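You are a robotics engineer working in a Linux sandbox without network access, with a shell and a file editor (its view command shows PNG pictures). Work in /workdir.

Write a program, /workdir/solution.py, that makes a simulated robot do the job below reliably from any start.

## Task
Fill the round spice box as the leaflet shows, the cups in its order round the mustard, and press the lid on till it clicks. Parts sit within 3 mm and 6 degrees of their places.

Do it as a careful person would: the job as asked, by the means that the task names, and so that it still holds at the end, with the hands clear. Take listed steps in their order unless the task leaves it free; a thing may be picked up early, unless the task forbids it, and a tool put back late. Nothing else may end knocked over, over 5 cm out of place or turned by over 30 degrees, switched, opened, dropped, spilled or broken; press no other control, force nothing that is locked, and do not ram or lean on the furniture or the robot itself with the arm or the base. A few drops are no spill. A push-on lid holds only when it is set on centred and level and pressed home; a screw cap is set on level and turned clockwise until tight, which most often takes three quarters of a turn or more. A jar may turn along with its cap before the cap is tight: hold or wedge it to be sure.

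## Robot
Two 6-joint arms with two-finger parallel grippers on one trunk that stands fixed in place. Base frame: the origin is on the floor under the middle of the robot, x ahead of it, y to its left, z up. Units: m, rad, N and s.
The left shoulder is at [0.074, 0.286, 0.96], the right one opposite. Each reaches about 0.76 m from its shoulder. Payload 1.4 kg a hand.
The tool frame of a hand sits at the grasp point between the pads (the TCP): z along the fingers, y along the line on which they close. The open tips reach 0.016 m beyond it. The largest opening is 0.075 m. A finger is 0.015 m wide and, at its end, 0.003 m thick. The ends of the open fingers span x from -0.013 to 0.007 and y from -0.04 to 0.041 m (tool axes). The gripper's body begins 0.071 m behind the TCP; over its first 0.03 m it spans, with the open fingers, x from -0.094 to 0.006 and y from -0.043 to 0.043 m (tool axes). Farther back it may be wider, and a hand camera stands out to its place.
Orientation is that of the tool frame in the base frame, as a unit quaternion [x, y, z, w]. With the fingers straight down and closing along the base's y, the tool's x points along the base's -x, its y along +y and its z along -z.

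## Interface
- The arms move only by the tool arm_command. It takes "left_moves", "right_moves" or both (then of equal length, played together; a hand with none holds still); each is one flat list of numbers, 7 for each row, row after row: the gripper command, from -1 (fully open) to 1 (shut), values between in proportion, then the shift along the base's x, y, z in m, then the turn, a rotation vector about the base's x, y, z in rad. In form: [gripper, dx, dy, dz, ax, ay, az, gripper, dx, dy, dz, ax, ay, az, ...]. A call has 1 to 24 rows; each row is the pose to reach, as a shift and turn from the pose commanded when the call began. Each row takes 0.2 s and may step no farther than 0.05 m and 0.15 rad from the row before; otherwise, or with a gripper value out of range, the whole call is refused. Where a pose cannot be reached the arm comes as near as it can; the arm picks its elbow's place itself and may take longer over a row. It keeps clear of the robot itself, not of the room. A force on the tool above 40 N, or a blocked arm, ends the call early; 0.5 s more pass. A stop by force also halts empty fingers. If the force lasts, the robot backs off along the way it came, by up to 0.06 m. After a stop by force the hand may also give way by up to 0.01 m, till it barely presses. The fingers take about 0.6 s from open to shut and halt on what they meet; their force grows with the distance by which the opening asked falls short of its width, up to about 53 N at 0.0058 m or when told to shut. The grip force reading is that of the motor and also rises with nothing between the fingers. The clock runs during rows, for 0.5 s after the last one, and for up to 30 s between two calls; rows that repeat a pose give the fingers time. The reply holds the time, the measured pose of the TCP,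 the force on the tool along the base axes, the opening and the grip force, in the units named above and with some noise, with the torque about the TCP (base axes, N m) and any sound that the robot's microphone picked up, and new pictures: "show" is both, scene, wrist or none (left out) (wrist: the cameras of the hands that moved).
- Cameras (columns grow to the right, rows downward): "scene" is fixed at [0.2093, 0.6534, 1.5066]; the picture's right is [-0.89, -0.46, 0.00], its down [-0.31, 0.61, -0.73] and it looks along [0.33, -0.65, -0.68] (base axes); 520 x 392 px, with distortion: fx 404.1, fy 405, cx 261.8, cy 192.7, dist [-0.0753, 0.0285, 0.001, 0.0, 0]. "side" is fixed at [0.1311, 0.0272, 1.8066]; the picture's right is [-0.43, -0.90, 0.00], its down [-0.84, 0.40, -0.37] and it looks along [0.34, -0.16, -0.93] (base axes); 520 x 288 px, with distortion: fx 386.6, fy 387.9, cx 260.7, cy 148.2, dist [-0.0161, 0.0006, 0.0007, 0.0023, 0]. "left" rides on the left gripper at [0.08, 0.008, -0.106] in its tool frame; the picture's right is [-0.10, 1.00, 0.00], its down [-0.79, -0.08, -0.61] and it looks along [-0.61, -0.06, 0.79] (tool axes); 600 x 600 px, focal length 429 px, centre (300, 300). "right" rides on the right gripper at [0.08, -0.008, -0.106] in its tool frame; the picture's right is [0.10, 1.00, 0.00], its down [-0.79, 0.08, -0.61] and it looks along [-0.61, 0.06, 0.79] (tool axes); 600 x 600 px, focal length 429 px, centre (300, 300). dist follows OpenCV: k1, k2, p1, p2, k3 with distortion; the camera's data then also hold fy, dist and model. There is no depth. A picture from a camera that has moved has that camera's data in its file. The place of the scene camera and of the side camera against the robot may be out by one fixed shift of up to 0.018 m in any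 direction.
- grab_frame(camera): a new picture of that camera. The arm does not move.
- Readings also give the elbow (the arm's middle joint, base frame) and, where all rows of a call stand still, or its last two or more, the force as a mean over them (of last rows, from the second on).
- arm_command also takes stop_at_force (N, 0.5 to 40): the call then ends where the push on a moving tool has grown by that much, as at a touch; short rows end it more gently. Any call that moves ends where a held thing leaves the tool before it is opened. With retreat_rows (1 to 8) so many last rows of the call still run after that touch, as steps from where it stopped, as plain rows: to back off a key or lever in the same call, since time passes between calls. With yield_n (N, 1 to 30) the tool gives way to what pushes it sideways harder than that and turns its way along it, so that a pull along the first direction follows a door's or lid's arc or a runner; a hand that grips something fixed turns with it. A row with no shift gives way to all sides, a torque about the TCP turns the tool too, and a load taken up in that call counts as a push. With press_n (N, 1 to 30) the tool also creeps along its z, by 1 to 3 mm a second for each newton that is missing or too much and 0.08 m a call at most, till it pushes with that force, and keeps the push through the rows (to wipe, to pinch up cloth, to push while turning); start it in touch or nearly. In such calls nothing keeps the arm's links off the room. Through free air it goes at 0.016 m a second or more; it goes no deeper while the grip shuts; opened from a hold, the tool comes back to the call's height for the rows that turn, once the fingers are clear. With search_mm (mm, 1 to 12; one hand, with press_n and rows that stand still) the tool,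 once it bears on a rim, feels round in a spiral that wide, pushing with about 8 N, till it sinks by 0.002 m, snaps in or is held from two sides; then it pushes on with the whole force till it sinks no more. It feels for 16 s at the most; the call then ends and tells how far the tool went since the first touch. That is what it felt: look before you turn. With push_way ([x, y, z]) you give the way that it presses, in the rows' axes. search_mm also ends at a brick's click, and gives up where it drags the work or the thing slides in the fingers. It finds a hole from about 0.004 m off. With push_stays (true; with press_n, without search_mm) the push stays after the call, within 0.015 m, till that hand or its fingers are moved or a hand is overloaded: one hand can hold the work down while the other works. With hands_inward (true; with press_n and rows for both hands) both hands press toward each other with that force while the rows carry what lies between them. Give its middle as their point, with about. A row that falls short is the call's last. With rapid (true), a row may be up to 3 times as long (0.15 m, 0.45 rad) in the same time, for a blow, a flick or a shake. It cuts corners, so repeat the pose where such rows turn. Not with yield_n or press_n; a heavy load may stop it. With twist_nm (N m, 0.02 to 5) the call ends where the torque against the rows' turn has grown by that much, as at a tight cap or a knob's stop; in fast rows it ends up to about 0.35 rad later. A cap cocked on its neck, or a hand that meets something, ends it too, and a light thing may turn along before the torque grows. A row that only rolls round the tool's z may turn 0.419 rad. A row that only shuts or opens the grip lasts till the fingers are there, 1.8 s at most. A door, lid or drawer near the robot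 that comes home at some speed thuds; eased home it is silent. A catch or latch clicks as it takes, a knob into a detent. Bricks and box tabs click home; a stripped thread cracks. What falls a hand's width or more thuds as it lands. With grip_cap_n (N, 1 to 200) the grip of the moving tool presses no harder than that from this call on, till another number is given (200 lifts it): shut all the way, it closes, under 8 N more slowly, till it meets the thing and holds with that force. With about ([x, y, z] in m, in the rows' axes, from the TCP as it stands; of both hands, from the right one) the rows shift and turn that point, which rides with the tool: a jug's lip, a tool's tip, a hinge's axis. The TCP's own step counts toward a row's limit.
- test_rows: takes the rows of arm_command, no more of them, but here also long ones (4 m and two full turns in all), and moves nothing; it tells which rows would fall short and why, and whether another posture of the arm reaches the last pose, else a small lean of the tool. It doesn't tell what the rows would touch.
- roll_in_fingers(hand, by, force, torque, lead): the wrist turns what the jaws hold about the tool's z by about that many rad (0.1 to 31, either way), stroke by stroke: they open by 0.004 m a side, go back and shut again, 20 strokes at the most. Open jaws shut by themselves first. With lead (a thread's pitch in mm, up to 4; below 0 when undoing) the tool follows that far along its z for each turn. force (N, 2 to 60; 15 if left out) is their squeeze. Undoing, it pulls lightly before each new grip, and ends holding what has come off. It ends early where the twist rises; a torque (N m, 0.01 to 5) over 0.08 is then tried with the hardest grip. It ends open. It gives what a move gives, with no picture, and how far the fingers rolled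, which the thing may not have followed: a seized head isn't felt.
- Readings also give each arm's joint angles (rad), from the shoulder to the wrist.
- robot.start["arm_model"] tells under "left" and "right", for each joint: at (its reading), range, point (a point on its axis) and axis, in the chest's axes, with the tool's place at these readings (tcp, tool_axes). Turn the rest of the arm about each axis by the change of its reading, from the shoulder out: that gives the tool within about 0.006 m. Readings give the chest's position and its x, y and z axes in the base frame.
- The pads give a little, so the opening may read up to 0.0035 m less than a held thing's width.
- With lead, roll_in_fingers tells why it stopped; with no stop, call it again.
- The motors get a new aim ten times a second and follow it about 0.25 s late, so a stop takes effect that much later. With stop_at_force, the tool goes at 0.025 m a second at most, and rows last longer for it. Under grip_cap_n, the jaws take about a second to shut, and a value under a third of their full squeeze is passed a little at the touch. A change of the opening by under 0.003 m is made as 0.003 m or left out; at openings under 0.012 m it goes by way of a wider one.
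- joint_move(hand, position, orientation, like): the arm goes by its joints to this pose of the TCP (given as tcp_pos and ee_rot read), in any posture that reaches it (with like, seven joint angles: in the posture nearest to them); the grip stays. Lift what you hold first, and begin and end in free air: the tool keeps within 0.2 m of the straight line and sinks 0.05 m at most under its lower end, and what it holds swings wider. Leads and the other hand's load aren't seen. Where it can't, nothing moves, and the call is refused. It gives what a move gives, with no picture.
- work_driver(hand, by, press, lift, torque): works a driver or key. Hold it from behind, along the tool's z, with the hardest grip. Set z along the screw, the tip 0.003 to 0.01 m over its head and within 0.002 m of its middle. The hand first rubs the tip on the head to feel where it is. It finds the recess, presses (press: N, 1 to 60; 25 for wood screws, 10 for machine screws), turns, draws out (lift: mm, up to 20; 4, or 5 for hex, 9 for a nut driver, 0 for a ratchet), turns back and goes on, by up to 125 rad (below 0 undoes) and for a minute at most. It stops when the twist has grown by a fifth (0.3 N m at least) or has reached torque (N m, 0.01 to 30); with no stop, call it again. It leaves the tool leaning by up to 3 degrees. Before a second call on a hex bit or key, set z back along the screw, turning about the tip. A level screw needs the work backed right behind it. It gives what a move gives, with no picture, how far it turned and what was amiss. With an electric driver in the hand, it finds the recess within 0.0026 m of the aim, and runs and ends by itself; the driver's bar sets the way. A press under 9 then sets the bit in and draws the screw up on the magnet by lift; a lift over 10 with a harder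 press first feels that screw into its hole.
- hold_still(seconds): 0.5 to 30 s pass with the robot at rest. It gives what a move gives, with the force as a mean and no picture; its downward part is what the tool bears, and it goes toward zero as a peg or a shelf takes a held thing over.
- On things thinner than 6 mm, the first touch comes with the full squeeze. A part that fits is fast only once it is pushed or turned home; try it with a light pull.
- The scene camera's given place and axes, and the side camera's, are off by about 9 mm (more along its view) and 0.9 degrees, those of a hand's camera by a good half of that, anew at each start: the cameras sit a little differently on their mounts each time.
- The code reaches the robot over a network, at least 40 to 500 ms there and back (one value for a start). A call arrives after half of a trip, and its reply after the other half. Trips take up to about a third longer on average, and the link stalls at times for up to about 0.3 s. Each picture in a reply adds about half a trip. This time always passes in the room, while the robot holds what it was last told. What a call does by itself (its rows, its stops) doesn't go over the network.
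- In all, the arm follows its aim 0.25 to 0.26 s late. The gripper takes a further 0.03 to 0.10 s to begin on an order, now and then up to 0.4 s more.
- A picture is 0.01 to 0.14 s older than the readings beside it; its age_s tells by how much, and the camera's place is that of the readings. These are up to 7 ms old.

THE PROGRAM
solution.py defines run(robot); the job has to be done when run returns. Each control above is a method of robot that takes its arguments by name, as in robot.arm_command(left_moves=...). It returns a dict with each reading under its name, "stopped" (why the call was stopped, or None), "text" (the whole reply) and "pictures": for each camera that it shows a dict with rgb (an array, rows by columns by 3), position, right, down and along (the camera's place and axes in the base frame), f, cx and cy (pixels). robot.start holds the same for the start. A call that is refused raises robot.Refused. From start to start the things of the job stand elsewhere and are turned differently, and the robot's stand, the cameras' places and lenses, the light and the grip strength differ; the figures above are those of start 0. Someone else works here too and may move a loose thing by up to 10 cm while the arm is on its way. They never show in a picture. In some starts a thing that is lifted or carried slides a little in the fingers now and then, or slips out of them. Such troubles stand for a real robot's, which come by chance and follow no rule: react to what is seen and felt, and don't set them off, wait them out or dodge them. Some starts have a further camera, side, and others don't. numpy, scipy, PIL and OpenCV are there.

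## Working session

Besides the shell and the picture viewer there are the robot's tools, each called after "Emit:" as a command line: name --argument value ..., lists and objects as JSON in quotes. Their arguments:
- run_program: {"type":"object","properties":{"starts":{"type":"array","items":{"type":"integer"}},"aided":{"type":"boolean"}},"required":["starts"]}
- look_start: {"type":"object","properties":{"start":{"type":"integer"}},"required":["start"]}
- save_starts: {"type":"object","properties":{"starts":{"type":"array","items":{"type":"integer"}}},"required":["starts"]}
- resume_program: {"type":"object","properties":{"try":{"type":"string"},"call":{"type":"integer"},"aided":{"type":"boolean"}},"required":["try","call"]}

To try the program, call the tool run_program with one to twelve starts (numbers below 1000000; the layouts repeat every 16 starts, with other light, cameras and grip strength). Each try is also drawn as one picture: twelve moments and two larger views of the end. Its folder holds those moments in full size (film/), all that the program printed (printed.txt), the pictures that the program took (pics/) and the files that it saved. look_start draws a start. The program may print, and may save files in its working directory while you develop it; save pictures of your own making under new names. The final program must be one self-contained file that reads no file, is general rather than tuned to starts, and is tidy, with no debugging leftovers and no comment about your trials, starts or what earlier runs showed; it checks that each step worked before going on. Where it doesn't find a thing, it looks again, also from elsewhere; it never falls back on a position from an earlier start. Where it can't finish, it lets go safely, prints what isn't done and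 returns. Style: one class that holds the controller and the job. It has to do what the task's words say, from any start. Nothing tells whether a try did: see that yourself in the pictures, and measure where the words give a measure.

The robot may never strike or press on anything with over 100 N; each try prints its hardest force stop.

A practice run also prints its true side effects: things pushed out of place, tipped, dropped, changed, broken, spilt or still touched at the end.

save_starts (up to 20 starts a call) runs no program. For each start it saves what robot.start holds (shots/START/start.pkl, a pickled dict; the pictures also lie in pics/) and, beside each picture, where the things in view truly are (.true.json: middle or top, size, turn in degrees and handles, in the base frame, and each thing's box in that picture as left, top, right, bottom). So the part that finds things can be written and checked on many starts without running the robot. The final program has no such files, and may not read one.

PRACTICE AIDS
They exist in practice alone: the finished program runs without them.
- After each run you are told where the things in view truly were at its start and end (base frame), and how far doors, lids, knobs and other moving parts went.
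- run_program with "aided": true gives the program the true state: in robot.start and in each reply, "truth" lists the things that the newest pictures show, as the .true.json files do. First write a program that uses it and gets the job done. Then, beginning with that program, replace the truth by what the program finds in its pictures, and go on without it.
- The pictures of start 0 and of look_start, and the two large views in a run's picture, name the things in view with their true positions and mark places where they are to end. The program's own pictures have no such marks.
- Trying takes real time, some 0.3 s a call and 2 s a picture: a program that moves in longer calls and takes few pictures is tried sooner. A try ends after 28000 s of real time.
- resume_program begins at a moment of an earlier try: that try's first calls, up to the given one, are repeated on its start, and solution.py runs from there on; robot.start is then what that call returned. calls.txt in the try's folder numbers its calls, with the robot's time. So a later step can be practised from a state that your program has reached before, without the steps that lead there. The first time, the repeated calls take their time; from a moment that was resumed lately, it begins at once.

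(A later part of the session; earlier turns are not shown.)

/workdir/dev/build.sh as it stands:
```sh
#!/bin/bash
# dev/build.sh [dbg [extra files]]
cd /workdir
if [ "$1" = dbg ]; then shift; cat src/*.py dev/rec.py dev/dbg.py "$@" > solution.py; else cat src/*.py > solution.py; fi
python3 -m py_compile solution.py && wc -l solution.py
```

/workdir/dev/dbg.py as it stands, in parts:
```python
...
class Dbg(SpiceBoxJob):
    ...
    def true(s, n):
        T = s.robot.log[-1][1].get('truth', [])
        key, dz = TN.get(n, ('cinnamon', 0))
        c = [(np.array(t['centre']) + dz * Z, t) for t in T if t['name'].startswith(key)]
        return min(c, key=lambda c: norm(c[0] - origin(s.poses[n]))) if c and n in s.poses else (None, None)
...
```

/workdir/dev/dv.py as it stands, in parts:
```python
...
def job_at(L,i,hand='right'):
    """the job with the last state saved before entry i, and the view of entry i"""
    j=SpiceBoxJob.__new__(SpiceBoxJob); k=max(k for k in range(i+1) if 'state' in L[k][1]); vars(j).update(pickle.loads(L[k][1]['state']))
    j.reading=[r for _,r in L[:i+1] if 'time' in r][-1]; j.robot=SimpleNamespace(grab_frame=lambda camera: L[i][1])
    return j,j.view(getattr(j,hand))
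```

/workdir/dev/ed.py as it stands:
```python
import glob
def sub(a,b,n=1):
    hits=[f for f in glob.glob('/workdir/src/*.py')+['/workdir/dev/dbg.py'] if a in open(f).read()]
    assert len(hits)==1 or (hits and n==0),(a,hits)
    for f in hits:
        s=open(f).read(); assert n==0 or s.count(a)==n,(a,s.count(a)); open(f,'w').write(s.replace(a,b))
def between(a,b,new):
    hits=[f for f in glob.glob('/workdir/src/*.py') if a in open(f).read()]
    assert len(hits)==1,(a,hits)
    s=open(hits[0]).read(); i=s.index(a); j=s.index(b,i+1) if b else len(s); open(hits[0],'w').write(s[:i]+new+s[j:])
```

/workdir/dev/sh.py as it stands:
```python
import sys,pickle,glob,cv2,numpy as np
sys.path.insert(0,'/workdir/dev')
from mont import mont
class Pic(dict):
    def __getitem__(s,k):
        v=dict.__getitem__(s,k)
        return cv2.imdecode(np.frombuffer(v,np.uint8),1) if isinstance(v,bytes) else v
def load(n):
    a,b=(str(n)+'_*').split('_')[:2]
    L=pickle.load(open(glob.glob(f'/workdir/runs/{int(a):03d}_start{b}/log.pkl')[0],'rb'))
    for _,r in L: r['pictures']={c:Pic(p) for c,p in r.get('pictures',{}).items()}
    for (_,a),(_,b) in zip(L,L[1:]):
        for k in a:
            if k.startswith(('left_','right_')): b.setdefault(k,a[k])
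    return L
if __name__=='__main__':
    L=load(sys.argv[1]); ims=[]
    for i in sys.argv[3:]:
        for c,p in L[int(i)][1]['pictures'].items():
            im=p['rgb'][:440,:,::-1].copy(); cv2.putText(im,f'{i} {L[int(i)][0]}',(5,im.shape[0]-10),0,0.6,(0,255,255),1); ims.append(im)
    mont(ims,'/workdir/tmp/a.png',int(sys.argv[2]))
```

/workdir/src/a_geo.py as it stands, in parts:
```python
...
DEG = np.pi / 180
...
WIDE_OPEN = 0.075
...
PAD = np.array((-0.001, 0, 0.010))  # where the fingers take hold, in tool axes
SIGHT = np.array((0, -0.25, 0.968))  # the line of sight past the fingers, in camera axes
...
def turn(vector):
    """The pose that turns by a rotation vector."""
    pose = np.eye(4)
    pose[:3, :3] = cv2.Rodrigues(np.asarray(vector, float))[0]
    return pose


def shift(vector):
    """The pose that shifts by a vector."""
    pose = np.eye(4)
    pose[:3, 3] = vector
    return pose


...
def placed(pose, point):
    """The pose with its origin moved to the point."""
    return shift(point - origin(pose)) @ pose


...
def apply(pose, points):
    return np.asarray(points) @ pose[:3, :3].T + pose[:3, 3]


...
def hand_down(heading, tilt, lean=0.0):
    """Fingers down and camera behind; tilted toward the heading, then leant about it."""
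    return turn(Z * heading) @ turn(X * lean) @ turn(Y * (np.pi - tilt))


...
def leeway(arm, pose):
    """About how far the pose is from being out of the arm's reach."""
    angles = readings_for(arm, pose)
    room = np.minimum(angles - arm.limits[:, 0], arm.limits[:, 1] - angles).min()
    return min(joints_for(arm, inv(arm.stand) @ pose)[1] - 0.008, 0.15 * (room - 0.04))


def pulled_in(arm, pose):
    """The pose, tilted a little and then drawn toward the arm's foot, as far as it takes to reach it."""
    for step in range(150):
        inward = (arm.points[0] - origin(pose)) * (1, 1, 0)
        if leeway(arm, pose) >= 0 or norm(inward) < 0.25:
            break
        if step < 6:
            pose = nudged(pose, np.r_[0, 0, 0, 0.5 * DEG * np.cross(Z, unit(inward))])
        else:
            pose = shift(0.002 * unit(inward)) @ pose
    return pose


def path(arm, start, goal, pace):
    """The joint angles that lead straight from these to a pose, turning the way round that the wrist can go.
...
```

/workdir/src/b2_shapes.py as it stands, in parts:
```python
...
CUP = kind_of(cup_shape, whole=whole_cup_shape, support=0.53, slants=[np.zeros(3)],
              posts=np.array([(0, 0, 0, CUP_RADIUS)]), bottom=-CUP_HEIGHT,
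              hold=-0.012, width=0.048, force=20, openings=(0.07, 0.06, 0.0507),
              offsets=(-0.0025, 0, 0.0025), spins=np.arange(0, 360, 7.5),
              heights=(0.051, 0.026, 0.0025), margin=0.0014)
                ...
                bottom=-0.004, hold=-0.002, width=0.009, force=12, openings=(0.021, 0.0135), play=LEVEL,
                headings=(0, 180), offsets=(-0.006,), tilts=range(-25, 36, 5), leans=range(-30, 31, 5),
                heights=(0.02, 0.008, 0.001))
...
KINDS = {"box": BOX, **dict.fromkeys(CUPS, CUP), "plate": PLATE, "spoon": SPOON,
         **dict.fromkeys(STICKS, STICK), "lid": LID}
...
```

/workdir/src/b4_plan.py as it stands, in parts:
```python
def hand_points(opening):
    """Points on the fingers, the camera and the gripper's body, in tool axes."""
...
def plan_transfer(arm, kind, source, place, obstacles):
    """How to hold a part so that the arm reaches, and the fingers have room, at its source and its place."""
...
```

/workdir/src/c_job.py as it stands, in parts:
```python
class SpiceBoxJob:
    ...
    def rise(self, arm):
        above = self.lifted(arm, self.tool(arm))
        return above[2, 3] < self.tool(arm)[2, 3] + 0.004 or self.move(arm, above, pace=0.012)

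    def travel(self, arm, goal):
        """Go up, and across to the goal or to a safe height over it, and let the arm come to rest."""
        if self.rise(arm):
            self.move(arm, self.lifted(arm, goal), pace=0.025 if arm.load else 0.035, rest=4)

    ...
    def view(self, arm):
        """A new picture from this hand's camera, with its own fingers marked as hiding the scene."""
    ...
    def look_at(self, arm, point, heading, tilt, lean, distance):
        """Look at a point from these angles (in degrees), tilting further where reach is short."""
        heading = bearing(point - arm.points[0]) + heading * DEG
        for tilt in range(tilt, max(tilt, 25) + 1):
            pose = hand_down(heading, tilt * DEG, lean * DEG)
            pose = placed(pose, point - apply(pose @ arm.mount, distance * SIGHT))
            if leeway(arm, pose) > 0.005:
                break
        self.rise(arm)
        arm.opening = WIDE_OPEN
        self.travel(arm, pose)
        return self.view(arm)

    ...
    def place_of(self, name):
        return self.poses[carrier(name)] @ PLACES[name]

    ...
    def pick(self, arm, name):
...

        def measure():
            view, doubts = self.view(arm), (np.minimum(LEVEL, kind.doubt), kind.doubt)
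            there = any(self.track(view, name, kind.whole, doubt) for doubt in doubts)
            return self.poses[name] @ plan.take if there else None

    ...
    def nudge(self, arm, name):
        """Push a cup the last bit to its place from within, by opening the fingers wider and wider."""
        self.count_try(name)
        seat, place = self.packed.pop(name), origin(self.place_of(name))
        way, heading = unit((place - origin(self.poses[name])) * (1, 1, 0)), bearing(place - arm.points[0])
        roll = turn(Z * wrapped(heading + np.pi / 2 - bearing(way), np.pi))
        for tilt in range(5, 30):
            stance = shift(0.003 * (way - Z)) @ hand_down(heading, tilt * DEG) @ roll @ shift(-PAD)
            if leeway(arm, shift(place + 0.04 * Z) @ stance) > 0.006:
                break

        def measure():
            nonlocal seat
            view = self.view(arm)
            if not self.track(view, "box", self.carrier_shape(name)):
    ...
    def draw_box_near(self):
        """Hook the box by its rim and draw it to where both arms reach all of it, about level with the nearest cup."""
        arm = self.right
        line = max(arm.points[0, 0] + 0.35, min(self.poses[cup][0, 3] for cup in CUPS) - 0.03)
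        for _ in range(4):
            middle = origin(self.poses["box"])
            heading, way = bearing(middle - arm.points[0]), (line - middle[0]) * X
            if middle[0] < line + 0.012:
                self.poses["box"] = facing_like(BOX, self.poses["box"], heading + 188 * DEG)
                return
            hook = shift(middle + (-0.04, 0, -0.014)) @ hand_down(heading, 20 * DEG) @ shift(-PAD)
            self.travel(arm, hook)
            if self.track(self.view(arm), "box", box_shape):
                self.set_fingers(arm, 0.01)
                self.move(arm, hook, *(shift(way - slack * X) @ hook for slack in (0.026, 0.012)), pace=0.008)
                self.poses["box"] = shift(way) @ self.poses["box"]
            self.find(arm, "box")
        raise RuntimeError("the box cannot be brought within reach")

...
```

```bash
cd /workdir; cat > tmp/t.py <<'E'
exec(open('/workdir/dev/dv.py').read())
import json,time
for s in range(16):
    T={}
    for f in glob.glob('shots/%d/pics/*.true.json'%s):
        d=json.load(open(f)); d=d if isinstance(d,list) else d.get('things',d)
        for t in d: T[t['name']]=t
    g=lambda n,y: '%s %s %.0f'%(n[:5],(np.array(T[n]['centre'][:2])*1e3).astype(int),norm(np.array(T[n]['centre'][:2])-(.06,y))*1e3) if n in T else ''
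    print(s,g('round spice box',-.3),g('little spice spoon',-.3),g('spice box lid',.3),g('inner plate',.3),g('navy tray',-.3))
print(T['navy tray'])
L=load('29_216'); j,v=job_at(L,118); arm=j.right
for n in ('spoon','first stick','cumin'):
    k=KINDS[n]; j.poses['plate']=j.place_of('plate')
    if k is CUP: k.tilts=range(5,51,5)
    else: k.leans=range(-45,46,5)
    for r in (.58,.6,.62,.64,.66):
        src=shift((.06+r*.97,-.3-r*.243,j.table+.004-k.bottom))@turn(-Z*np.pi/2); t=time.time()
        p=plan_transfer(arm,k,src,j.place_of(n),np.array([(0,0,j.table,2)])); g=src@p.take
        print(n,r,'%.1fs'%(time.time()-t),p.opening,'tilt %.0f'%(np.arccos(-g[2,2])/DEG),'leeway %.0f %.0f'%(leeway(arm,g)*1e3,leeway(arm,shift(.04*Z)@g)*1e3),'floor %.1f'%(1e3*(apply(g,hand_points(p.opening))[:,2].min()-j.table-.004)))
E
python3 tmp/t.py 2>&1 | cut -c1-220
```

```text
0 round [570 -33] 576 littl [ 622 -407] 572 spice [589 321] 529 inner [441 182] 399 navy  [ 517 -330] 458
1 round [559  50] 610 littl [ 624 -328] 565 spice [582 414] 534 inner [437 273] 378 navy  [ 517 -255] 459
2 round [550   4] 577 littl [ 625 -355] 568 spice [595 383] 541 inner [436 258] 378 navy  [ 520 -280] 460
3 round [523  56] 584 littl [ 625 -305] 565 spice [579 414] 531 inner [421 287] 361 navy  [ 520 -230] 465
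4 round [537  -8] 559 littl [ 625 -361] 568 spice [582 340] 524 inner [431 205] 383 navy  [ 518 -290] 458
5 round [562 -17] 576 littl [ 625 -355] 568 spice [590 392] 538 inner [425 275] 366 navy  [ 520 -280] 460
6 round [547 -12] 566 littl [ 626 -390] 573 spice [584 366] 528 inner [438 225] 385 navy  [ 520 -317] 460
7 round [564 -49] 563 littl [ 625 -418] 577 spice [587 331] 528 inner [430 204] 382 navy  [ 516 -349] 459
8 round [548 -99] 528 littl [ 625 -441] 582 spice [585 252] 527 inner [441 109] 426 navy  [ 520 -366] 465
9 round [530 -41] 537 littl [ 622 -395] 570 spice [577 301] 517 inner [419 174] 380 
10 round [539  -7] 562 littl [ 620 -362] 563 spice [579 379] 525 inner [429 243] 373 navy  [ 515 -287] 455
11 round [530  49] 585 littl [ 625 -305] 565 spice [575 407] 526 inner [419 278] 360 navy  [ 520 -230] 465
12 round [542   7] 571 littl [ 626 -368] 570 spice [589 371] 534 inner [427 249] 371 navy  [ 517 -299] 457
13 round [529  54] 588 littl [ 628 -312] 568 spice [594 425] 548 inner [443 289] 383 navy  [ 519 -242] 463
14 round [522  93] 607 littl [ 625 -255] 567 spice [581 437] 539 inner [422 311] 362 navy  [ 520 -180] 475
15 round [550   7] 578 littl [ 616 -349] 558 spice [593 369] 537 inner [429 250] 372 
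Traceback (most recent call last):
  File "/workdir/tmp/t.py", line 10, in <module>
    print(T['navy tray'])
          ~^^^^^^^^^^^^^
KeyError: 'navy tray'
```

```bash
cd /workdir; sed -i '3,10d' tmp/t.py; python3 tmp/t.py 2>&1 | cut -c1-220
```

```text
spoon 0.58 0.1s 0.0135 tilt 29 leeway 23 21 floor -0.5
spoon 0.6 0.1s 0.0135 tilt 32 leeway 22 20 floor -1.3
spoon 0.62 0.1s 0.0135 tilt 35 leeway 20 19 floor -2.0
spoon 0.64 0.1s 0.0135 tilt 38 leeway 17 17 floor -2.7
spoon 0.66 0.1s 0.0135 tilt 42 leeway 13 13 floor -3.4
first stick 0.58 0.1s 0.0175 tilt 16 leeway 23 18 floor 0.5
first stick 0.6 0.1s 0.0175 tilt 21 leeway 24 20 floor -0.4
first stick 0.62 0.1s 0.0175 tilt 25 leeway 24 21 floor -1.2
first stick 0.64 0.1s 0.0175 tilt 30 leeway 23 21 floor -2.0
first stick 0.66 0.1s 0.0175 tilt 35 leeway 21 20 floor -2.7
cumin 0.58 0.6s 0.07 tilt 30 leeway 32 26 floor 23.7
cumin 0.6 0.6s 0.07 tilt 30 leeway 15 9 floor 23.7
cumin 0.62 0.6s 0.07 tilt 35 leeway 14 8 floor 23.7
cumin 0.64 0.6s 0.07 tilt 40 leeway 15 10 floor 23.7
cumin 0.66 0.6s 0.07 tilt 45 leeway 14 10 floor 23.6
```

```bash
cd /workdir; cat > tmp/e.py <<'E'
import sys; sys.path.insert(0,'/workdir/dev')
from ed import *
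sub('def pulled_in(','''def first_in_reach(arm, poses, height=0.04):
    """The first of the poses that the arm reaches well, also this high above it; or else the last."""
    return next((pose for pose in poses if leeway(arm, shift(height * Z) @ pose) > 0.005), poses[-1])


def pulled_in(''')
between('        for tilt in range(tilt, max(tilt, 25) + 1):','        return self.view(arm)','''        hands = [hand_down(heading, angle * DEG, lean * DEG) for angle in range(tilt, max(tilt, 25) + 1)]
        poses = [placed(hand, point - apply(hand @ arm.mount, distance * SIGHT)) for hand in hands]
        self.rise(arm)
        arm.opening = WIDE_OPEN
        self.travel(arm, first_in_reach(arm, poses, 0))
''')
between('        for tilt in range(5, 30):','''
        def measure():
            nonlocal''','''        point = shift(place + 0.003 * (way - Z))
        poses = [point @ hand_down(heading, tilt * DEG) @ roll @ shift(-PAD) for tilt in range(5, 30)]
        stance = shift(-place) @ first_in_reach(arm, poses)
''')
sub('''            hook = shift(middle + (-0.04, 0, -0.014)) @ hand_down(heading, 20 * DEG) @ shift(-PAD)
''','''            point = shift(middle + (-0.04, 0, -0.014))
            hook = first_in_reach(arm, [point @ hand_down(heading, tilt * DEG) @ shift(-PAD) for tilt in range(20, 46)])
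''')
sub('''offsets=(-0.0025, 0, 0.0025), spins''','''offsets=(-0.0025, 0, 0.0025), tilts=range(5, 46, 5), spins''')
sub('leans=range(-30, 31, 5)','leans=range(-40, 41, 5)',2)
E
python3 tmp/e.py; cat src/*.py | awk 'length>120 {print NR": "length": "$0}' | cut -c1-200; python3 -m pyflakes --version; dev/build.sh dbg
```

```text
1348 solution.py
python3.13: No module named pyflakes
```

Emit:
run_program --starts '[308,309,310,311,313,315,312,305,318,304,317,314]'

```text
start 308: the program ran to its end; ended at 1603 s after 641 calls; force stops 0; side effects: none; picture: runs/035_start308/film.png
truly, at the start (base frame, m): round spice box middle [0.537, -0.008, 0.764], turned -78.0 degrees; mustard cup middle [0.493, -0.29, 0.762], turned -88.0 degrees; turmeric cup middle [0.405, -0.193, 0.762], turned -88.0 degrees; chilli powder cup middle [0.489, -0.19, 0.762], turned -88.0 degrees; urad dal cup middle [0.574, -0.188, 0.762], turned -88.0 degrees; cumin cup middle [0.411, -0.393, 0.762], turned -88.0 degrees; fennel cup middle [0.496, -0.39, 0.762], turned -88.0 degrees; chana dal cup middle [0.408, -0.293, 0.762], turned -88.0 degrees; inner plate middle [0.431, 0.205, 0.755], turned -89.0 degrees; cinnamon stick middle [0.562, -0.263, 0.751], turned -88.0 degrees; cinnamon stick middle [0.565, -0.353, 0.751], turned -88.0 degrees; little spice spoon middle [0.625, -0.361, 0.754], turned -88.0 degrees; spice box lid middle [0.582, 0.34, 0.773], turned -89.0 degrees; blue tray middle [0.51, 0.275, 0.747], turned -89.0 degrees; dishcloth middle [0.556, -0.597, 0.759], its own corners [[0.514, -0.574, 0.741], [0.511, -0.653, 0.747], [0.653, -0.644, 0.742], [0.7, -0.522, 0.741]], 27% lying open; navy tray middle [0.518, -0.29, 0.747], turned -88.0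 degrees
truly, at the end (base frame, m): round spice box middle [0.421, -0.013, 0.764], turned -77.0 degrees; mustard cup middle [0.421, -0.013, 0.762], turned -51.0 degrees; turmeric cup middle [0.457, 0.024, 0.762], turned -74.0 degrees; chilli powder cup middle [0.408, 0.036, 0.762], turned -13.0 degrees; urad dal cup middle [0.374, 0.0, 0.762], turned -104.0 degrees; cumin cup middle [0.387, -0.048, 0.762], turned -28.0 degrees; fennel cup middle [0.434, -0.062, 0.762], turned 17.0 degrees; chana dal cup middle [0.471, -0.026, 0.762], turned -118.0 degrees; inner plate middle [0.421, -0.013, 0.792], turned -46.0 degrees; cinnamon stick middle [0.41, 0.027, 0.792], turned -167.0 degrees; cinnamon stick middle [0.46, -0.024, 0.792], turned 74.0 degrees; little spice spoon middle [0.391, -0.042, 0.789], turned -47.0 degrees; spice box lid middle [0.421, -0.013, 0.803], turned -135.0 degrees; blue tray middle [0.51, 0.275, 0.747], turned -89.0 degrees; navy tray middle [0.518, -0.29, 0.747], turned -88.0 degrees; dishcloth middle [0.556, -0.597, 0.759], its own corners [[0.514, -0.574, 0.741], [0.511, -0.653, 0.747], [0.653, -0.644, 0.742], [0.7, -0.522, 0.741]], 27% lying open

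start 309: the program ran to its end; ended at 1363 s after 616 calls; force stops 0; side effects: none; picture: runs/035_start309/film.png
truly, at the start (base frame, m): round spice box middle [0.562, -0.017, 0.764], turned -90.0 degrees; mustard cup middle [0.495, -0.28, 0.762], turned -90.0 degrees; turmeric cup middle [0.41, -0.18, 0.762], turned -90.0 degrees; chilli powder cup middle [0.495, -0.18, 0.762], turned -90.0 degrees; urad dal cup middle [0.58, -0.18, 0.762], turned -90.0 degrees; cumin cup middle [0.41, -0.38, 0.762], turned -90.0 degrees; fennel cup middle [0.495, -0.38, 0.762], turned -90.0 degrees; chana dal cup middle [0.41, -0.28, 0.762], turned -90.0 degrees; inner plate middle [0.425, 0.275, 0.755], turned -95.0 degrees; cinnamon stick middle [0.565, -0.255, 0.751], turned -90.0 degrees; cinnamon stick middle [0.565, -0.345, 0.751], turned -90.0 degrees; little spice spoon middle [0.625, -0.355, 0.754], turned -90.0 degrees; spice box lid middle [0.59, 0.392, 0.773], turned -95.0 degrees; dishcloth middle [0.556, -0.597, 0.759], its own corners [[0.514, -0.574, 0.741], [0.511, -0.653, 0.747], [0.653, -0.644, 0.742], [0.7, -0.522, 0.741]], 27% lying open; blue tray middle [0.511, 0.335, 0.747], turned -95.0 degrees; navy tray middle [0.52, -0.28, 0.747], turned -90.0 degrees
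truly, at the end (base frame, m): round spice box middle [0.431, -0.017, 0.764], turned -92.0 degrees; mustard cup middle [0.431, -0.017, 0.762], turned -57.0 degrees; turmeric cup middle [0.466, 0.019, 0.762], turned -78.0 degrees; chilli powder cup middle [0.416, 0.031, 0.762], turned -14.0 degrees; urad dal cup middle [0.382, -0.006, 0.762], turned -111.0 degrees; fennel cup middle [0.446, -0.065, 0.762], turned 11.0 degrees; chana dal cup middle [0.481, -0.029, 0.762], turned 46.0 degrees; inner plate middle [0.43, -0.018, 0.792], turned -44.0 degrees; cinnamon stick middle [0.42, 0.022, 0.792], turned -165.0 degrees; cinnamon stick middle [0.471, -0.028, 0.792], turned 76.0 degrees; little spice spoon middle [0.401, -0.048, 0.789], turned -47.0 degrees; spice box lid middle [0.431, -0.017, 0.803], turned -139.0 degrees; blue tray middle [0.511, 0.335, 0.747], turned -95.0 degrees; navy tray middle [0.52, -0.28, 0.747], turned -90.0 degrees; dishcloth middle [0.556, -0.597, 0.759], its own corners [[0.514, -0.574, 0.741], [0.511, -0.653, 0.747], [0.653, -0.644, 0.742], [0.7, -0.522, 0.741]], 27% lying open

start 310: the program did not end by itself; ended at 689 s after 355 calls; force stops 0; side effects: none; picture: runs/035_start310/film.png
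truly, at the start (base frame, m): round spice box middle [0.547, -0.012, 0.764], turned -77.0 degrees; mustard cup middle [0.495, -0.317, 0.762], turned -89.0 degrees; turmeric cup middle [0.408, -0.219, 0.762], turned -89.0 degrees; chilli powder cup middle [0.493, -0.217, 0.762], turned -89.0 degrees; urad dal cup middle [0.578, -0.216, 0.762], turned -89.0 degrees; cumin cup middle [0.412, -0.419, 0.762], turned -89.0 degrees; fennel cup middle [0.497, -0.417, 0.762], turned -89.0 degrees; chana dal cup middle [0.41, -0.319, 0.762], turned -89.0 degrees; inner plate middle [0.438, 0.225, 0.755], turned -87.0 degrees; cinnamon stick middle [0.564, -0.291, 0.751], turned -89.0 degrees; cinnamon stick middle [0.566, -0.381, 0.751], turned -89.0 degrees; little spice spoon middle [0.626, -0.39, 0.754], turned -89.0 degrees; spice box lid middle [0.584, 0.366, 0.773], turned -87.0 degrees; dishcloth middle [0.556, -0.597, 0.759], its own corners [[0.514, -0.574, 0.741], [0.511, -0.653, 0.747], [0.653, -0.644, 0.742], [0.7, -0.522, 0.741]], 27% lying open; navy tray middle [0.52, -0.317, 0.747], turned -89.0 degrees; blue tray middle [0.514, 0.297, 0.747], turned -87.0 degrees
truly, at the end (base frame, m): round spice box middle [0.421, -0.008, 0.764], turned -77.0 degrees; mustard cup middle [0.421, -0.008, 0.762], turned -48.0 degrees; turmeric cup middle [0.454, 0.03, 0.762], turned -71.0 degrees; chilli powder cup middle [0.404, 0.04, 0.762], turned -3.0 degrees; urad dal cup middle [0.371, 0.001, 0.762], turned -102.0 degrees; cumin cup middle [0.387, -0.047, 0.762], turned -18.0 degrees; fennel cup middle [0.436, -0.056, 0.762], turned 19.0 degrees; chana dal cup middle [0.47, -0.018, 0.762], turned -117.0 degrees; inner plate middle [0.438, 0.225, 0.755], turned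 -87.0 degrees; cinnamon stick middle [0.564, -0.291, 0.751], turned -89.0 degrees; cinnamon stick middle [0.566, -0.381, 0.751], turned -89.0 degrees; little spice spoon middle [0.626, -0.39, 0.754], turned -89.0 degrees; spice box lid middle [0.584, 0.366, 0.773], turned -87.0 degrees; navy tray middle [0.52, -0.317, 0.747], turned -89.0 degrees; blue tray middle [0.514, 0.297, 0.747], turned -87.0 degrees; dishcloth middle [0.556, -0.597, 0.759], its own corners [[0.514, -0.574, 0.741], [0.511, -0.653, 0.747], [0.653, -0.644, 0.742], [0.7, -0.522, 0.741]], 27% lying open

start 311: the program ran to its end; ended at 1250 s after 576 calls; force stops 0; side effects: none; picture: runs/035_start311/film.png
truly, at the start (base frame, m): round spice box middle [0.564, -0.049, 0.764], turned -68.0 degrees; mustard cup middle [0.491, -0.35, 0.762], turned -87.0 degrees; turmeric cup middle [0.401, -0.255, 0.762], turned -87.0 degrees; chilli powder cup middle [0.485, -0.25, 0.762], turned -87.0 degrees; urad dal cup middle [0.57, -0.246, 0.762], turned -87.0 degrees; cumin cup middle [0.412, -0.455, 0.762], turned -87.0 degrees; fennel cup middle [0.497, -0.45, 0.762], turned -87.0 degrees; chana dal cup middle [0.406, -0.355, 0.762], turned -87.0 degrees; inner plate middle [0.43, 0.204, 0.755], turned -92.0 degrees; cinnamon stick middle [0.56, -0.321, 0.751], turned -87.0 degrees; cinnamon stick middle [0.565, -0.411, 0.751], turned -87.0 degrees; little spice spoon middle [0.625, -0.418, 0.754], turned -87.0 degrees; spice box lid middle [0.587, 0.331, 0.773], turned -92.0 degrees; dishcloth middle [0.556, -0.647, 0.759], its own corners [[0.514, -0.624, 0.741], [0.511, -0.703, 0.747], [0.653, -0.694, 0.742], [0.7, -0.572, 0.741]], 27% lying open; blue tray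 middle [0.512, 0.27, 0.747], turned -92.0 degrees; navy tray middle [0.516, -0.349, 0.747], turned -87.0 degrees
truly, at the end (base frame, m): round spice box middle [0.425, -0.043, 0.764], turned -67.0 degrees; mustard cup middle [0.426, -0.043, 0.762], turned -44.0 degrees; turmeric cup middle [0.462, -0.008, 0.762], turned -69.0 degrees; chilli powder cup middle [0.413, 0.006, 0.762], turned -7.0 degrees; urad dal cup middle [0.376, -0.029, 0.762], turned -105.0 degrees; cumin cup middle [0.389, -0.078, 0.762], turned -22.0 degrees; fennel cup middle [0.438, -0.092, 0.762], turned 14.0 degrees; chana dal cup middle [0.473, -0.058, 0.762], turned -110.0 degrees; inner plate middle [0.425, -0.042, 0.792], turned -47.0 degrees; cinnamon stick middle [0.414, 0.0, 0.792], turned 14.0 degrees; cinnamon stick middle [0.466, -0.055, 0.792], turned -106.0 degrees; little spice spoon middle [0.395, -0.071, 0.789], turned -46.0 degrees; spice box lid middle [0.425, -0.043, 0.803], turned -129.0 degrees; blue tray middle [0.512, 0.27, 0.747], turned -92.0 degrees; navy tray middle [0.516, -0.349, 0.747], turned -87.0 degrees; dishcloth middle [0.556, -0.647, 0.759], its own corners [[0.514, -0.624, 0.741], [0.511, -0.703, 0.747], [0.653, -0.694, 0.742], [0.7, -0.572, 0.741]], 27% lying open

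start 313: the program ran to its end; ended at 2107 s after 775 calls; force stops 0; side effects: none; picture: runs/035_start313/film.png
truly, at the start (base frame, m): round spice box middle [0.53, -0.041, 0.764], turned -91.0 degrees; mustard cup middle [0.494, -0.317, 0.762], turned -92.0 degrees; turmeric cup middle [0.412, -0.215, 0.762], turned -92.0 degrees; chilli powder cup middle [0.497, -0.217, 0.762], turned -92.0 degrees; urad dal cup middle [0.582, -0.219, 0.762], turned -92.0 degrees; cumin cup middle [0.406, -0.414, 0.762], turned -92.0 degrees; fennel cup middle [0.491, -0.417, 0.762], turned -92.0 degrees; chana dal cup middle [0.409, -0.314, 0.762], turned -92.0 degrees; inner plate middle [0.419, 0.174, 0.755], turned -92.0 degrees; cinnamon stick middle [0.565, -0.294, 0.751], turned -92.0 degrees; cinnamon stick middle [0.562, -0.384, 0.751], turned -92.0 degrees; little spice spoon middle [0.622, -0.395, 0.754], turned -92.0 degrees; spice box lid middle [0.577, 0.301, 0.773], turned -92.0 degrees; blue tray middle [0.501, 0.239, 0.747], turned -92.0 degrees; dishcloth middle [0.556, -0.647, 0.759], its own corners [[0.514, -0.624, 0.741], [0.511, -0.703, 0.747], [0.653, -0.694, 0.742], [0.7, -0.572, 0.741]], 27% lying open; navy tray middle [0.519, -0.317, 0.747], turned -92.0 degrees
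truly, at the end (base frame, m): round spice box middle [0.408, -0.035, 0.764], turned -93.0 degrees; mustard cup middle [0.407, -0.034, 0.762], turned -54.0 degrees; turmeric cup middle [0.443, 0.0, 0.762], turned -77.0 degrees; chilli powder cup middle [0.396, 0.015, 0.762], turned -10.0 degrees; urad dal cup middle [0.36, -0.02, 0.762], turned -115.0 degrees; cumin cup middle [0.371, -0.069, 0.762], turned -32.0 degrees; fennel cup middle [0.419, -0.084, 0.762], turned 14.0 degrees; chana dal cup middle [0.456, -0.048, 0.762], turned -122.0 degrees; inner plate middle [0.407, -0.037, 0.792], turned -47.0 degrees; cinnamon stick middle [0.399, 0.006, 0.792], turned 13.0 degrees; cinnamon stick middle [0.448, -0.049, 0.792], turned 73.0 degrees; little spice spoon middle [0.377, -0.066, 0.789], turned -46.0 degrees; spice box lid middle [0.565, 0.289, 0.773], turned -92.0 degrees; blue tray middle [0.501, 0.239, 0.747], turned -92.0 degrees; navy tray middle [0.519, -0.317, 0.747], turned -92.0 degrees; dishcloth middle [0.556, -0.647, 0.759], its own corners [[0.514, -0.624, 0.741], [0.511, -0.703, 0.747], [0.653, -0.694, 0.742], [0.7, -0.572, 0.741]], 27% lying open
Stopped: the lid will not go into its place. Not done: lid

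start 315: the program ran to its end; ended at 1371 s after 571 calls; force stops 0; side effects: none; picture: runs/035_start315/film.png
truly, at the start (base frame, m): round spice box middle [0.53, 0.049, 0.764], turned -77.0 degrees; mustard cup middle [0.495, -0.23, 0.762], turned -90.0 degrees; turmeric cup middle [0.41, -0.13, 0.762], turned -90.0 degrees; chilli powder cup middle [0.495, -0.13, 0.762], turned -90.0 degrees; urad dal cup middle [0.58, -0.13, 0.762], turned -90.0 degrees; cumin cup middle [0.41, -0.33, 0.762], turned -90.0 degrees; fennel cup middle [0.495, -0.33, 0.762], turned -90.0 degrees; chana dal cup middle [0.41, -0.23, 0.762], turned -90.0 degrees; inner plate middle [0.419, 0.278, 0.755], turned -91.0 degrees; cinnamon stick middle [0.565, -0.205, 0.751], turned -90.0 degrees; cinnamon stick middle [0.565, -0.295, 0.751], turned -90.0 degrees; little spice spoon middle [0.625, -0.305, 0.754], turned -90.0 degrees; spice box lid middle [0.575, 0.407, 0.773], turned -91.0 degrees; blue tray middle [0.5, 0.344, 0.747], turned -91.0 degrees; dishcloth middle [0.556, -0.547, 0.759], its own corners [[0.514, -0.524, 0.741], [0.511, -0.603, 0.747], [0.653, -0.594, 0.742], [0.7, -0.472, 0.741]], 27% lying open
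truly, at the end (base frame, m): round spice box middle [0.395, 0.052, 0.764], turned -76.0 degrees; mustard cup middle [0.395, 0.051, 0.762], turned -54.0 degrees; turmeric cup middle [0.425, 0.091, 0.762], turned -75.0 degrees; chilli powder cup middle [0.376, 0.098, 0.762], turned -15.0 degrees; urad dal cup middle [0.345, 0.058, 0.762], turned -114.0 degrees; cumin cup middle [0.364, 0.012, 0.762], turned -30.0 degrees; fennel cup middle [0.414, 0.005, 0.762], turned 16.0 degrees; chana dal cup middle [0.445, 0.045, 0.762], turned -120.0 degrees; inner plate middle [0.395, 0.052, 0.792], turned -38.0 degrees; cinnamon stick middle [0.381, 0.09, 0.792], turned -158.0 degrees; cinnamon stick middle [0.438, 0.045, 0.792], turned -98.0 degrees; little spice spoon middle [0.37, 0.018, 0.789], turned -38.0 degrees; spice box lid middle [0.395, 0.052, 0.803], turned -140.0 degrees; blue tray middle [0.5, 0.344, 0.747], turned -91.0 degrees; navy tray middle [0.52, -0.23, 0.747], turned -90.0 degrees; dishcloth middle [0.556, -0.547, 0.759], its own corners [[0.514, -0.524, 0.741], [0.511, -0.603, 0.747], [0.653, -0.594, 0.742], [0.7, -0.472, 0.741]], 27% lying open

start 312: the program ran to its end; ended at 731 s after 364 calls; force stops 0; side effects: none; picture: runs/035_start312/film.png
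truly, at the start (base frame, m): round spice box middle [0.548, -0.099, 0.764], turned -86.0 degrees; mustard cup middle [0.495, -0.366, 0.762], turned -90.0 degrees; turmeric cup middle [0.409, -0.267, 0.762], turned -90.0 degrees; chilli powder cup middle [0.494, -0.266, 0.762], turned -90.0 degrees; urad dal cup middle [0.579, -0.266, 0.762], turned -90.0 degrees; cumin cup middle [0.41, -0.467, 0.762], turned -90.0 degrees; fennel cup middle [0.495, -0.466, 0.762], turned -90.0 degrees; chana dal cup middle [0.41, -0.367, 0.762], turned -90.0 degrees; inner plate middle [0.441, 0.109, 0.755], turned -86.0 degrees; cinnamon stick middle [0.565, -0.341, 0.751], turned -90.0 degrees; cinnamon stick middle [0.565, -0.431, 0.751], turned -90.0 degrees; little spice spoon middle [0.625, -0.441, 0.754], turned -90.0 degrees; spice box lid middle [0.585, 0.252, 0.773], turned -86.0 degrees; blue tray middle [0.516, 0.183, 0.747], turned -86.0 degrees; navy tray middle [0.52, -0.366, 0.747], turned -90.0 degrees
truly, at the end (base frame, m): round spice box middle [0.386, -0.099, 0.764], turned -91.0 degrees; mustard cup middle [0.386, -0.099, 0.762], turned -51.0 degrees; turmeric cup middle [0.424, -0.067, 0.762], turned -73.0 degrees; chilli powder cup middle [0.377, -0.049, 0.762], turned -5.0 degrees; urad dal cup middle [0.338, -0.081, 0.762], turned -113.0 degrees; cumin cup middle [0.346, -0.131, 0.762], turned -28.0 degrees; fennel cup middle [0.394, -0.149, 0.762], turned 18.0 degrees; chana dal cup middle [0.433, -0.117, 0.762], turned -118.0 degrees; inner plate middle [0.441, 0.109, 0.755], turned -86.0 degrees; cinnamon stick middle [0.565, -0.341, 0.751], turned -90.0 degrees; cinnamon stick middle [0.565, -0.431, 0.751], turned -90.0 degrees; little spice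 spoon middle [0.625, -0.441, 0.754], turned -90.0 degrees; spice box lid middle [0.585, 0.252, 0.773], turned -86.0 degrees; navy tray middle [0.52, -0.366, 0.747], turned -90.0 degrees; blue tray middle [0.516, 0.183, 0.747], turned -86.0 degrees
Stopped: row 24 steps farther than a row can; nothing moved. Not done: plate, spoon, first stick, second stick, lid

start 305: the program ran to its end; ended at 1326 s after 542 calls; force stops 0; side effects: none; picture: runs/035_start305/film.png
truly, at the start (base frame, m): round spice box middle [0.559, 0.05, 0.764], turned -75.0 degrees; mustard cup middle [0.492, -0.255, 0.762], turned -89.0 degrees; turmeric cup middle [0.405, -0.157, 0.762], turned -89.0 degrees; chilli powder cup middle [0.49, -0.155, 0.762], turned -89.0 degrees; urad dal cup middle [0.575, -0.154, 0.762], turned -89.0 degrees; cumin cup middle [0.409, -0.357, 0.762], turned -89.0 degrees; fennel cup middle [0.494, -0.355, 0.762], turned -89.0 degrees; chana dal cup middle [0.407, -0.257, 0.762], turned -89.0 degrees; inner plate middle [0.437, 0.273, 0.755], turned -86.0 degrees; cinnamon stick middle [0.562, -0.229, 0.751], turned -89.0 degrees; cinnamon stick middle [0.563, -0.319, 0.751], turned -89.0 degrees; little spice spoon middle [0.624, -0.328, 0.754], turned -89.0 degrees; spice box lid middle [0.582, 0.414, 0.773], turned -86.0 degrees; dishcloth middle [0.556, -0.547, 0.759], its own corners [[0.514, -0.524, 0.741], [0.511, -0.603, 0.747], [0.653, -0.594, 0.742], [0.7, -0.472, 0.741]], 27% lying open; navy tray middle [0.517, -0.255, 0.747], turned -89.0 degrees
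truly, at the end (base frame, m): round spice box middle [0.432, 0.046, 0.764], turned -77.0 degrees; mustard cup middle [0.432, 0.045, 0.762], turned -41.0 degrees; turmeric cup middle [0.463, 0.087, 0.762], turned -75.0 degrees; chilli powder cup middle [0.412, 0.093, 0.762], turned -7.0 degrees; urad dal cup middle [0.382, 0.052, 0.762], turned -105.0 degrees; cumin cup middle [0.401, 0.006, 0.762], turned -22.0 degrees; fennel cup middle [0.451, 0.0, 0.762], turned 16.0 degrees; chana dal cup middle [0.483, 0.04, 0.762], turned -120.0 degrees; inner plate middle [0.432, 0.046, 0.792], turned -38.0 degrees; cinnamon stick middle [0.416, 0.084, 0.792], turned -159.0 degrees; cinnamon stick middle [0.473, 0.039, 0.792], turned 82.0 degrees; little spice spoon middle [0.405, 0.013, 0.789], turned -38.0 degrees; spice box lid middle [0.432, 0.046, 0.803], turned -134.0 degrees; blue tray middle [0.512, 0.346, 0.747], turned -86.0 degrees; navy tray middle [0.517, -0.255, 0.747], turned -89.0 degrees; dishcloth middle [0.556, -0.547, 0.759], its own corners [[0.514, -0.524, 0.741], [0.511, -0.603, 0.747], [0.653, -0.594, 0.742], [0.7, -0.472, 0.741]], 27% lying open

start 318: the program ran to its end; ended at 1733 s after 706 calls; force stops 0; side effects: none; picture: runs/035_start318/film.png
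truly, at the start (base frame, m): round spice box middle [0.522, 0.093, 0.764], turned -90.0 degrees; mustard cup middle [0.495, -0.18, 0.762], turned -90.0 degrees; turmeric cup middle [0.41, -0.08, 0.762], turned -90.0 degrees; chilli powder cup middle [0.495, -0.08, 0.762], turned -90.0 degrees; urad dal cup middle [0.58, -0.08, 0.762], turned -90.0 degrees; cumin cup middle [0.41, -0.28, 0.762], turned -90.0 degrees; fennel cup middle [0.495, -0.28, 0.762], turned -90.0 degrees; chana dal cup middle [0.41, -0.18, 0.762], turned -90.0 degrees; inner plate middle [0.422, 0.311, 0.755], turned -92.0 degrees; cinnamon stick middle [0.565, -0.155, 0.751], turned -90.0 degrees; cinnamon stick middle [0.565, -0.245, 0.751], turned -90.0 degrees; little spice spoon middle [0.625, -0.255, 0.754], turned -90.0 degrees; spice box lid middle [0.581, 0.437, 0.773], turned -92.0 degrees; dishcloth middle [0.556, -0.496, 0.759], its own corners [[0.515, -0.474, 0.741], [0.511, -0.553, 0.747], [0.653, -0.544, 0.742], [0.7, -0.421, 0.741]], 27% lying open; navy tray middle [0.52, -0.18, 0.747], turned -90.0 degrees
truly, at the end (base frame, m): round spice box middle [0.447, 0.086, 0.764], turned -90.0 degrees; mustard cup middle [0.446, 0.085, 0.762], turned -50.0 degrees; turmeric cup middle [0.472, 0.129, 0.762], turned -76.0 degrees; chilli powder cup middle [0.421, 0.129, 0.762], turned -16.0 degrees; urad dal cup middle [0.396, 0.086, 0.762], turned -112.0 degrees; cumin cup middle [0.42, 0.042, 0.762], turned -38.0 degrees; fennel cup middle [0.472, 0.041, 0.762], turned 17.0 degrees; chana dal cup middle [0.497, 0.085, 0.762], turned -119.0 degrees; inner plate middle [0.447, 0.086, 0.792], turned -31.0 degrees; cinnamon stick middle [0.426, 0.123, 0.792], turned -152.0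 degrees; cinnamon stick middle [0.49, 0.087, 0.792], turned -91.0 degrees; little spice spoon middle [0.426, 0.049, 0.789], turned -32.0 degrees; spice box lid middle [0.447, 0.086, 0.803], turned -140.0 degrees; blue tray middle [0.505, 0.376, 0.747], turned -92.0 degrees; navy tray middle [0.52, -0.18, 0.747], turned -90.0 degrees; dishcloth middle [0.556, -0.496, 0.759], its own corners [[0.515, -0.474, 0.741], [0.511, -0.553, 0.747], [0.653, -0.544, 0.742], [0.7, -0.421, 0.741]], 27% lying open

start 304: the program ran to its end; ended at 1171 s after 523 calls; force stops 0; side effects: none; picture: runs/035_start304/film.png
truly, at the start (base frame, m): round spice box middle [0.57, -0.033, 0.764], turned -90.0 degrees; mustard cup middle [0.492, -0.33, 0.762], turned -91.0 degrees; turmeric cup middle [0.408, -0.229, 0.762], turned -91.0 degrees; chilli powder cup middle [0.493, -0.23, 0.762], turned -91.0 degrees; urad dal cup middle [0.578, -0.231, 0.762], turned -91.0 degrees; cumin cup middle [0.406, -0.429, 0.762], turned -91.0 degrees; fennel cup middle [0.491, -0.43, 0.762], turned -91.0 degrees; chana dal cup middle [0.407, -0.329, 0.762], turned -91.0 degrees; inner plate middle [0.441, 0.182, 0.755], turned -88.0 degrees; cinnamon stick middle [0.563, -0.306, 0.751], turned -91.0 degrees; cinnamon stick middle [0.562, -0.396, 0.751], turned -91.0 degrees; little spice spoon middle [0.622, -0.407, 0.754], turned -91.0 degrees; spice box lid middle [0.589, 0.321, 0.773], turned -88.0 degrees; blue tray middle [0.518, 0.254, 0.747], turned -88.0 degrees; navy tray middle [0.517, -0.33, 0.747], turned -91.0 degrees; dishcloth middle [0.556, -0.647, 0.759], its own corners [[0.514, -0.624, 0.741], [0.511, -0.703, 0.747], [0.653, -0.694, 0.742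], [0.7, -0.572, 0.741]], 27% lying open
truly, at the end (base frame, m): round spice box middle [0.426, -0.036, 0.764], turned -91.0 degrees; mustard cup middle [0.427, -0.036, 0.762], turned -54.0 degrees; turmeric cup middle [0.462, -0.002, 0.762], turned -78.0 degrees; chilli powder cup middle [0.415, 0.014, 0.762], turned -16.0 degrees; urad dal cup middle [0.377, -0.022, 0.762], turned -108.0 degrees; cumin cup middle [0.389, -0.07, 0.762], turned -29.0 degrees; fennel cup middle [0.438, -0.085, 0.762], turned 14.0 degrees; chana dal cup middle [0.475, -0.05, 0.762], turned -116.0 degrees; inner plate middle [0.425, -0.036, 0.792], turned -49.0 degrees; cinnamon stick middle [0.417, 0.005, 0.792], turned -168.0 degrees; cinnamon stick middle [0.465, -0.05, 0.792], turned 71.0 degrees; little spice spoon middle [0.393, -0.066, 0.789], turned -48.0 degrees; spice box lid middle [0.426, -0.036, 0.803], turned -135.0 degrees; navy tray middle [0.517, -0.33, 0.747], turned -91.0 degrees; blue tray middle [0.518, 0.254, 0.747], turned -88.0 degrees; dishcloth middle [0.556, -0.647, 0.759], its own corners [[0.514, -0.624, 0.741], [0.511, -0.703, 0.747], [0.653, -0.694, 0.742], [0.7, -0.572, 0.741]], 27% lying open

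start 317: the program ran to its end; ended at 1434 s after 647 calls; force stops 0; side effects: none; picture: runs/035_start317/film.png
truly, at the start (base frame, m): round spice box middle [0.529, 0.054, 0.764], turned -72.0 degrees; mustard cup middle [0.494, -0.243, 0.762], turned -87.0 degrees; turmeric cup middle [0.405, -0.147, 0.762], turned -87.0 degrees; chilli powder cup middle [0.49, -0.143, 0.762], turned -87.0 degrees; urad dal cup middle [0.575, -0.14, 0.762], turned -87.0 degrees; cumin cup middle [0.414, -0.347, 0.762], turned -87.0 degrees; fennel cup middle [0.499, -0.343, 0.762], turned -87.0 degrees; chana dal cup middle [0.409, -0.247, 0.762], turned -87.0 degrees; inner plate middle [0.443, 0.289, 0.755], turned -89.0 degrees; cinnamon stick middle [0.563, -0.215, 0.751], turned -87.0 degrees; cinnamon stick middle [0.567, -0.305, 0.751], turned -87.0 degrees; little spice spoon middle [0.628, -0.312, 0.754], turned -87.0 degrees; spice box lid middle [0.594, 0.425, 0.773], turned -89.0 degrees; dishcloth middle [0.556, -0.547, 0.759], its own corners [[0.514, -0.524, 0.741], [0.511, -0.603, 0.747], [0.653, -0.594, 0.742], [0.7, -0.472, 0.741]], 27% lying open; navy tray middle [0.519, -0.242, 0.747], turned -87.0 degrees
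truly, at the end (base frame, m): round spice box middle [0.433, 0.025, 0.764], turned -73.0 degrees; mustard cup middle [0.433, 0.025, 0.762], turned -50.0 degrees; turmeric cup middle [0.465, 0.063, 0.762], turned -80.0 degrees; chilli powder cup middle [0.415, 0.072, 0.762], turned -13.0 degrees; urad dal cup middle [0.383, 0.033, 0.762], turned -110.0 degrees; cumin cup middle [0.4, -0.015, 0.762], turned -44.0 degrees; fennel cup middle [0.451, -0.023, 0.762], turned 7.0 degrees; chana dal cup middle [0.482, 0.016, 0.762], turned -130.0 degrees; inner plate middle [0.434, 0.025, 0.792], turned -41.0 degrees; cinnamon stick middle [0.42, 0.065, 0.792], turned -159.0 degrees; cinnamon stick middle [0.474, 0.018, 0.792], turned 79.0 degrees; little spice spoon middle [0.407, -0.006, 0.789], turned -41.0 degrees; spice box lid middle [0.433, 0.025, 0.803], turned -137.0 degrees; blue tray middle [0.521, 0.359, 0.747], turned -89.0 degrees; navy tray middle [0.519, -0.242, 0.747], turned -87.0 degrees; dishcloth middle [0.556, -0.547, 0.759], its own corners [[0.514, -0.524, 0.741], [0.511, -0.603, 0.747], [0.653, -0.594, 0.742], [0.7, -0.472, 0.741]], 27% lying open

start 314: the program ran to its end; ended at 1456 s after 568 calls; force stops 0; side effects: none; picture: runs/035_start314/film.png
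truly, at the start (base frame, m): round spice box middle [0.539, -0.007, 0.764], turned -101.0 degrees; mustard cup middle [0.49, -0.288, 0.762], turned -90.0 degrees; turmeric cup middle [0.404, -0.188, 0.762], turned -90.0 degrees; chilli powder cup middle [0.489, -0.188, 0.762], turned -90.0 degrees; urad dal cup middle [0.574, -0.187, 0.762], turned -90.0 degrees; cumin cup middle [0.405, -0.388, 0.762], turned -90.0 degrees; fennel cup middle [0.49, -0.388, 0.762], turned -90.0 degrees; chana dal cup middle [0.405, -0.288, 0.762], turned -90.0 degrees; inner plate middle [0.429, 0.243, 0.755], turned -88.0 degrees; cinnamon stick middle [0.56, -0.262, 0.751], turned -90.0 degrees; cinnamon stick middle [0.56, -0.352, 0.751], turned -90.0 degrees; little spice spoon middle [0.62, -0.362, 0.754], turned -90.0 degrees; spice box lid middle [0.579, 0.379, 0.773], turned -88.0 degrees; dishcloth middle [0.556, -0.597, 0.759], its own corners [[0.514, -0.574, 0.741], [0.511, -0.653, 0.747], [0.653, -0.644, 0.742], [0.7, -0.522, 0.741]], 27% lying open; blue tray middle [0.507, 0.313, 0.747], turned -88.0 degrees; navy tray middle [0.515, -0.287, 0.747], turned -90.0 degrees
truly, at the end (base frame, m): round spice box middle [0.416, -0.003, 0.764], turned -99.0 degrees; mustard cup middle [0.416, -0.004, 0.762], turned -58.0 degrees; turmeric cup middle [0.448, 0.034, 0.762], turned -79.0 degrees; chilli powder cup middle [0.4, 0.045, 0.762], turned -12.0 degrees; urad dal cup middle [0.366, 0.007, 0.762], turned -103.0 degrees; cumin cup middle [0.382, -0.042, 0.762], turned -26.0 degrees; fennel cup middle [0.433, -0.051, 0.762], turned 13.0 degrees; chana dal cup middle [0.466, -0.013, 0.762], turned -125.0 degrees; inner plate middle [0.416, -0.003, 0.792], turned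 -42.0 degrees; cinnamon stick middle [0.403, 0.037, 0.792], turned -162.0 degrees; cinnamon stick middle [0.457, -0.012, 0.792], turned 78.0 degrees; little spice spoon middle [0.388, -0.034, 0.789], turned -43.0 degrees; spice box lid middle [0.416, -0.003, 0.803], turned -140.0 degrees; blue tray middle [0.507, 0.313, 0.747], turned -88.0 degrees; navy tray middle [0.515, -0.287, 0.747], turned -90.0 degrees; dishcloth middle [0.556, -0.597, 0.759], its own corners [[0.514, -0.574, 0.741], [0.511, -0.653, 0.747], [0.653, -0.644, 0.742], [0.7, -0.522, 0.741]], 27% lying open
```

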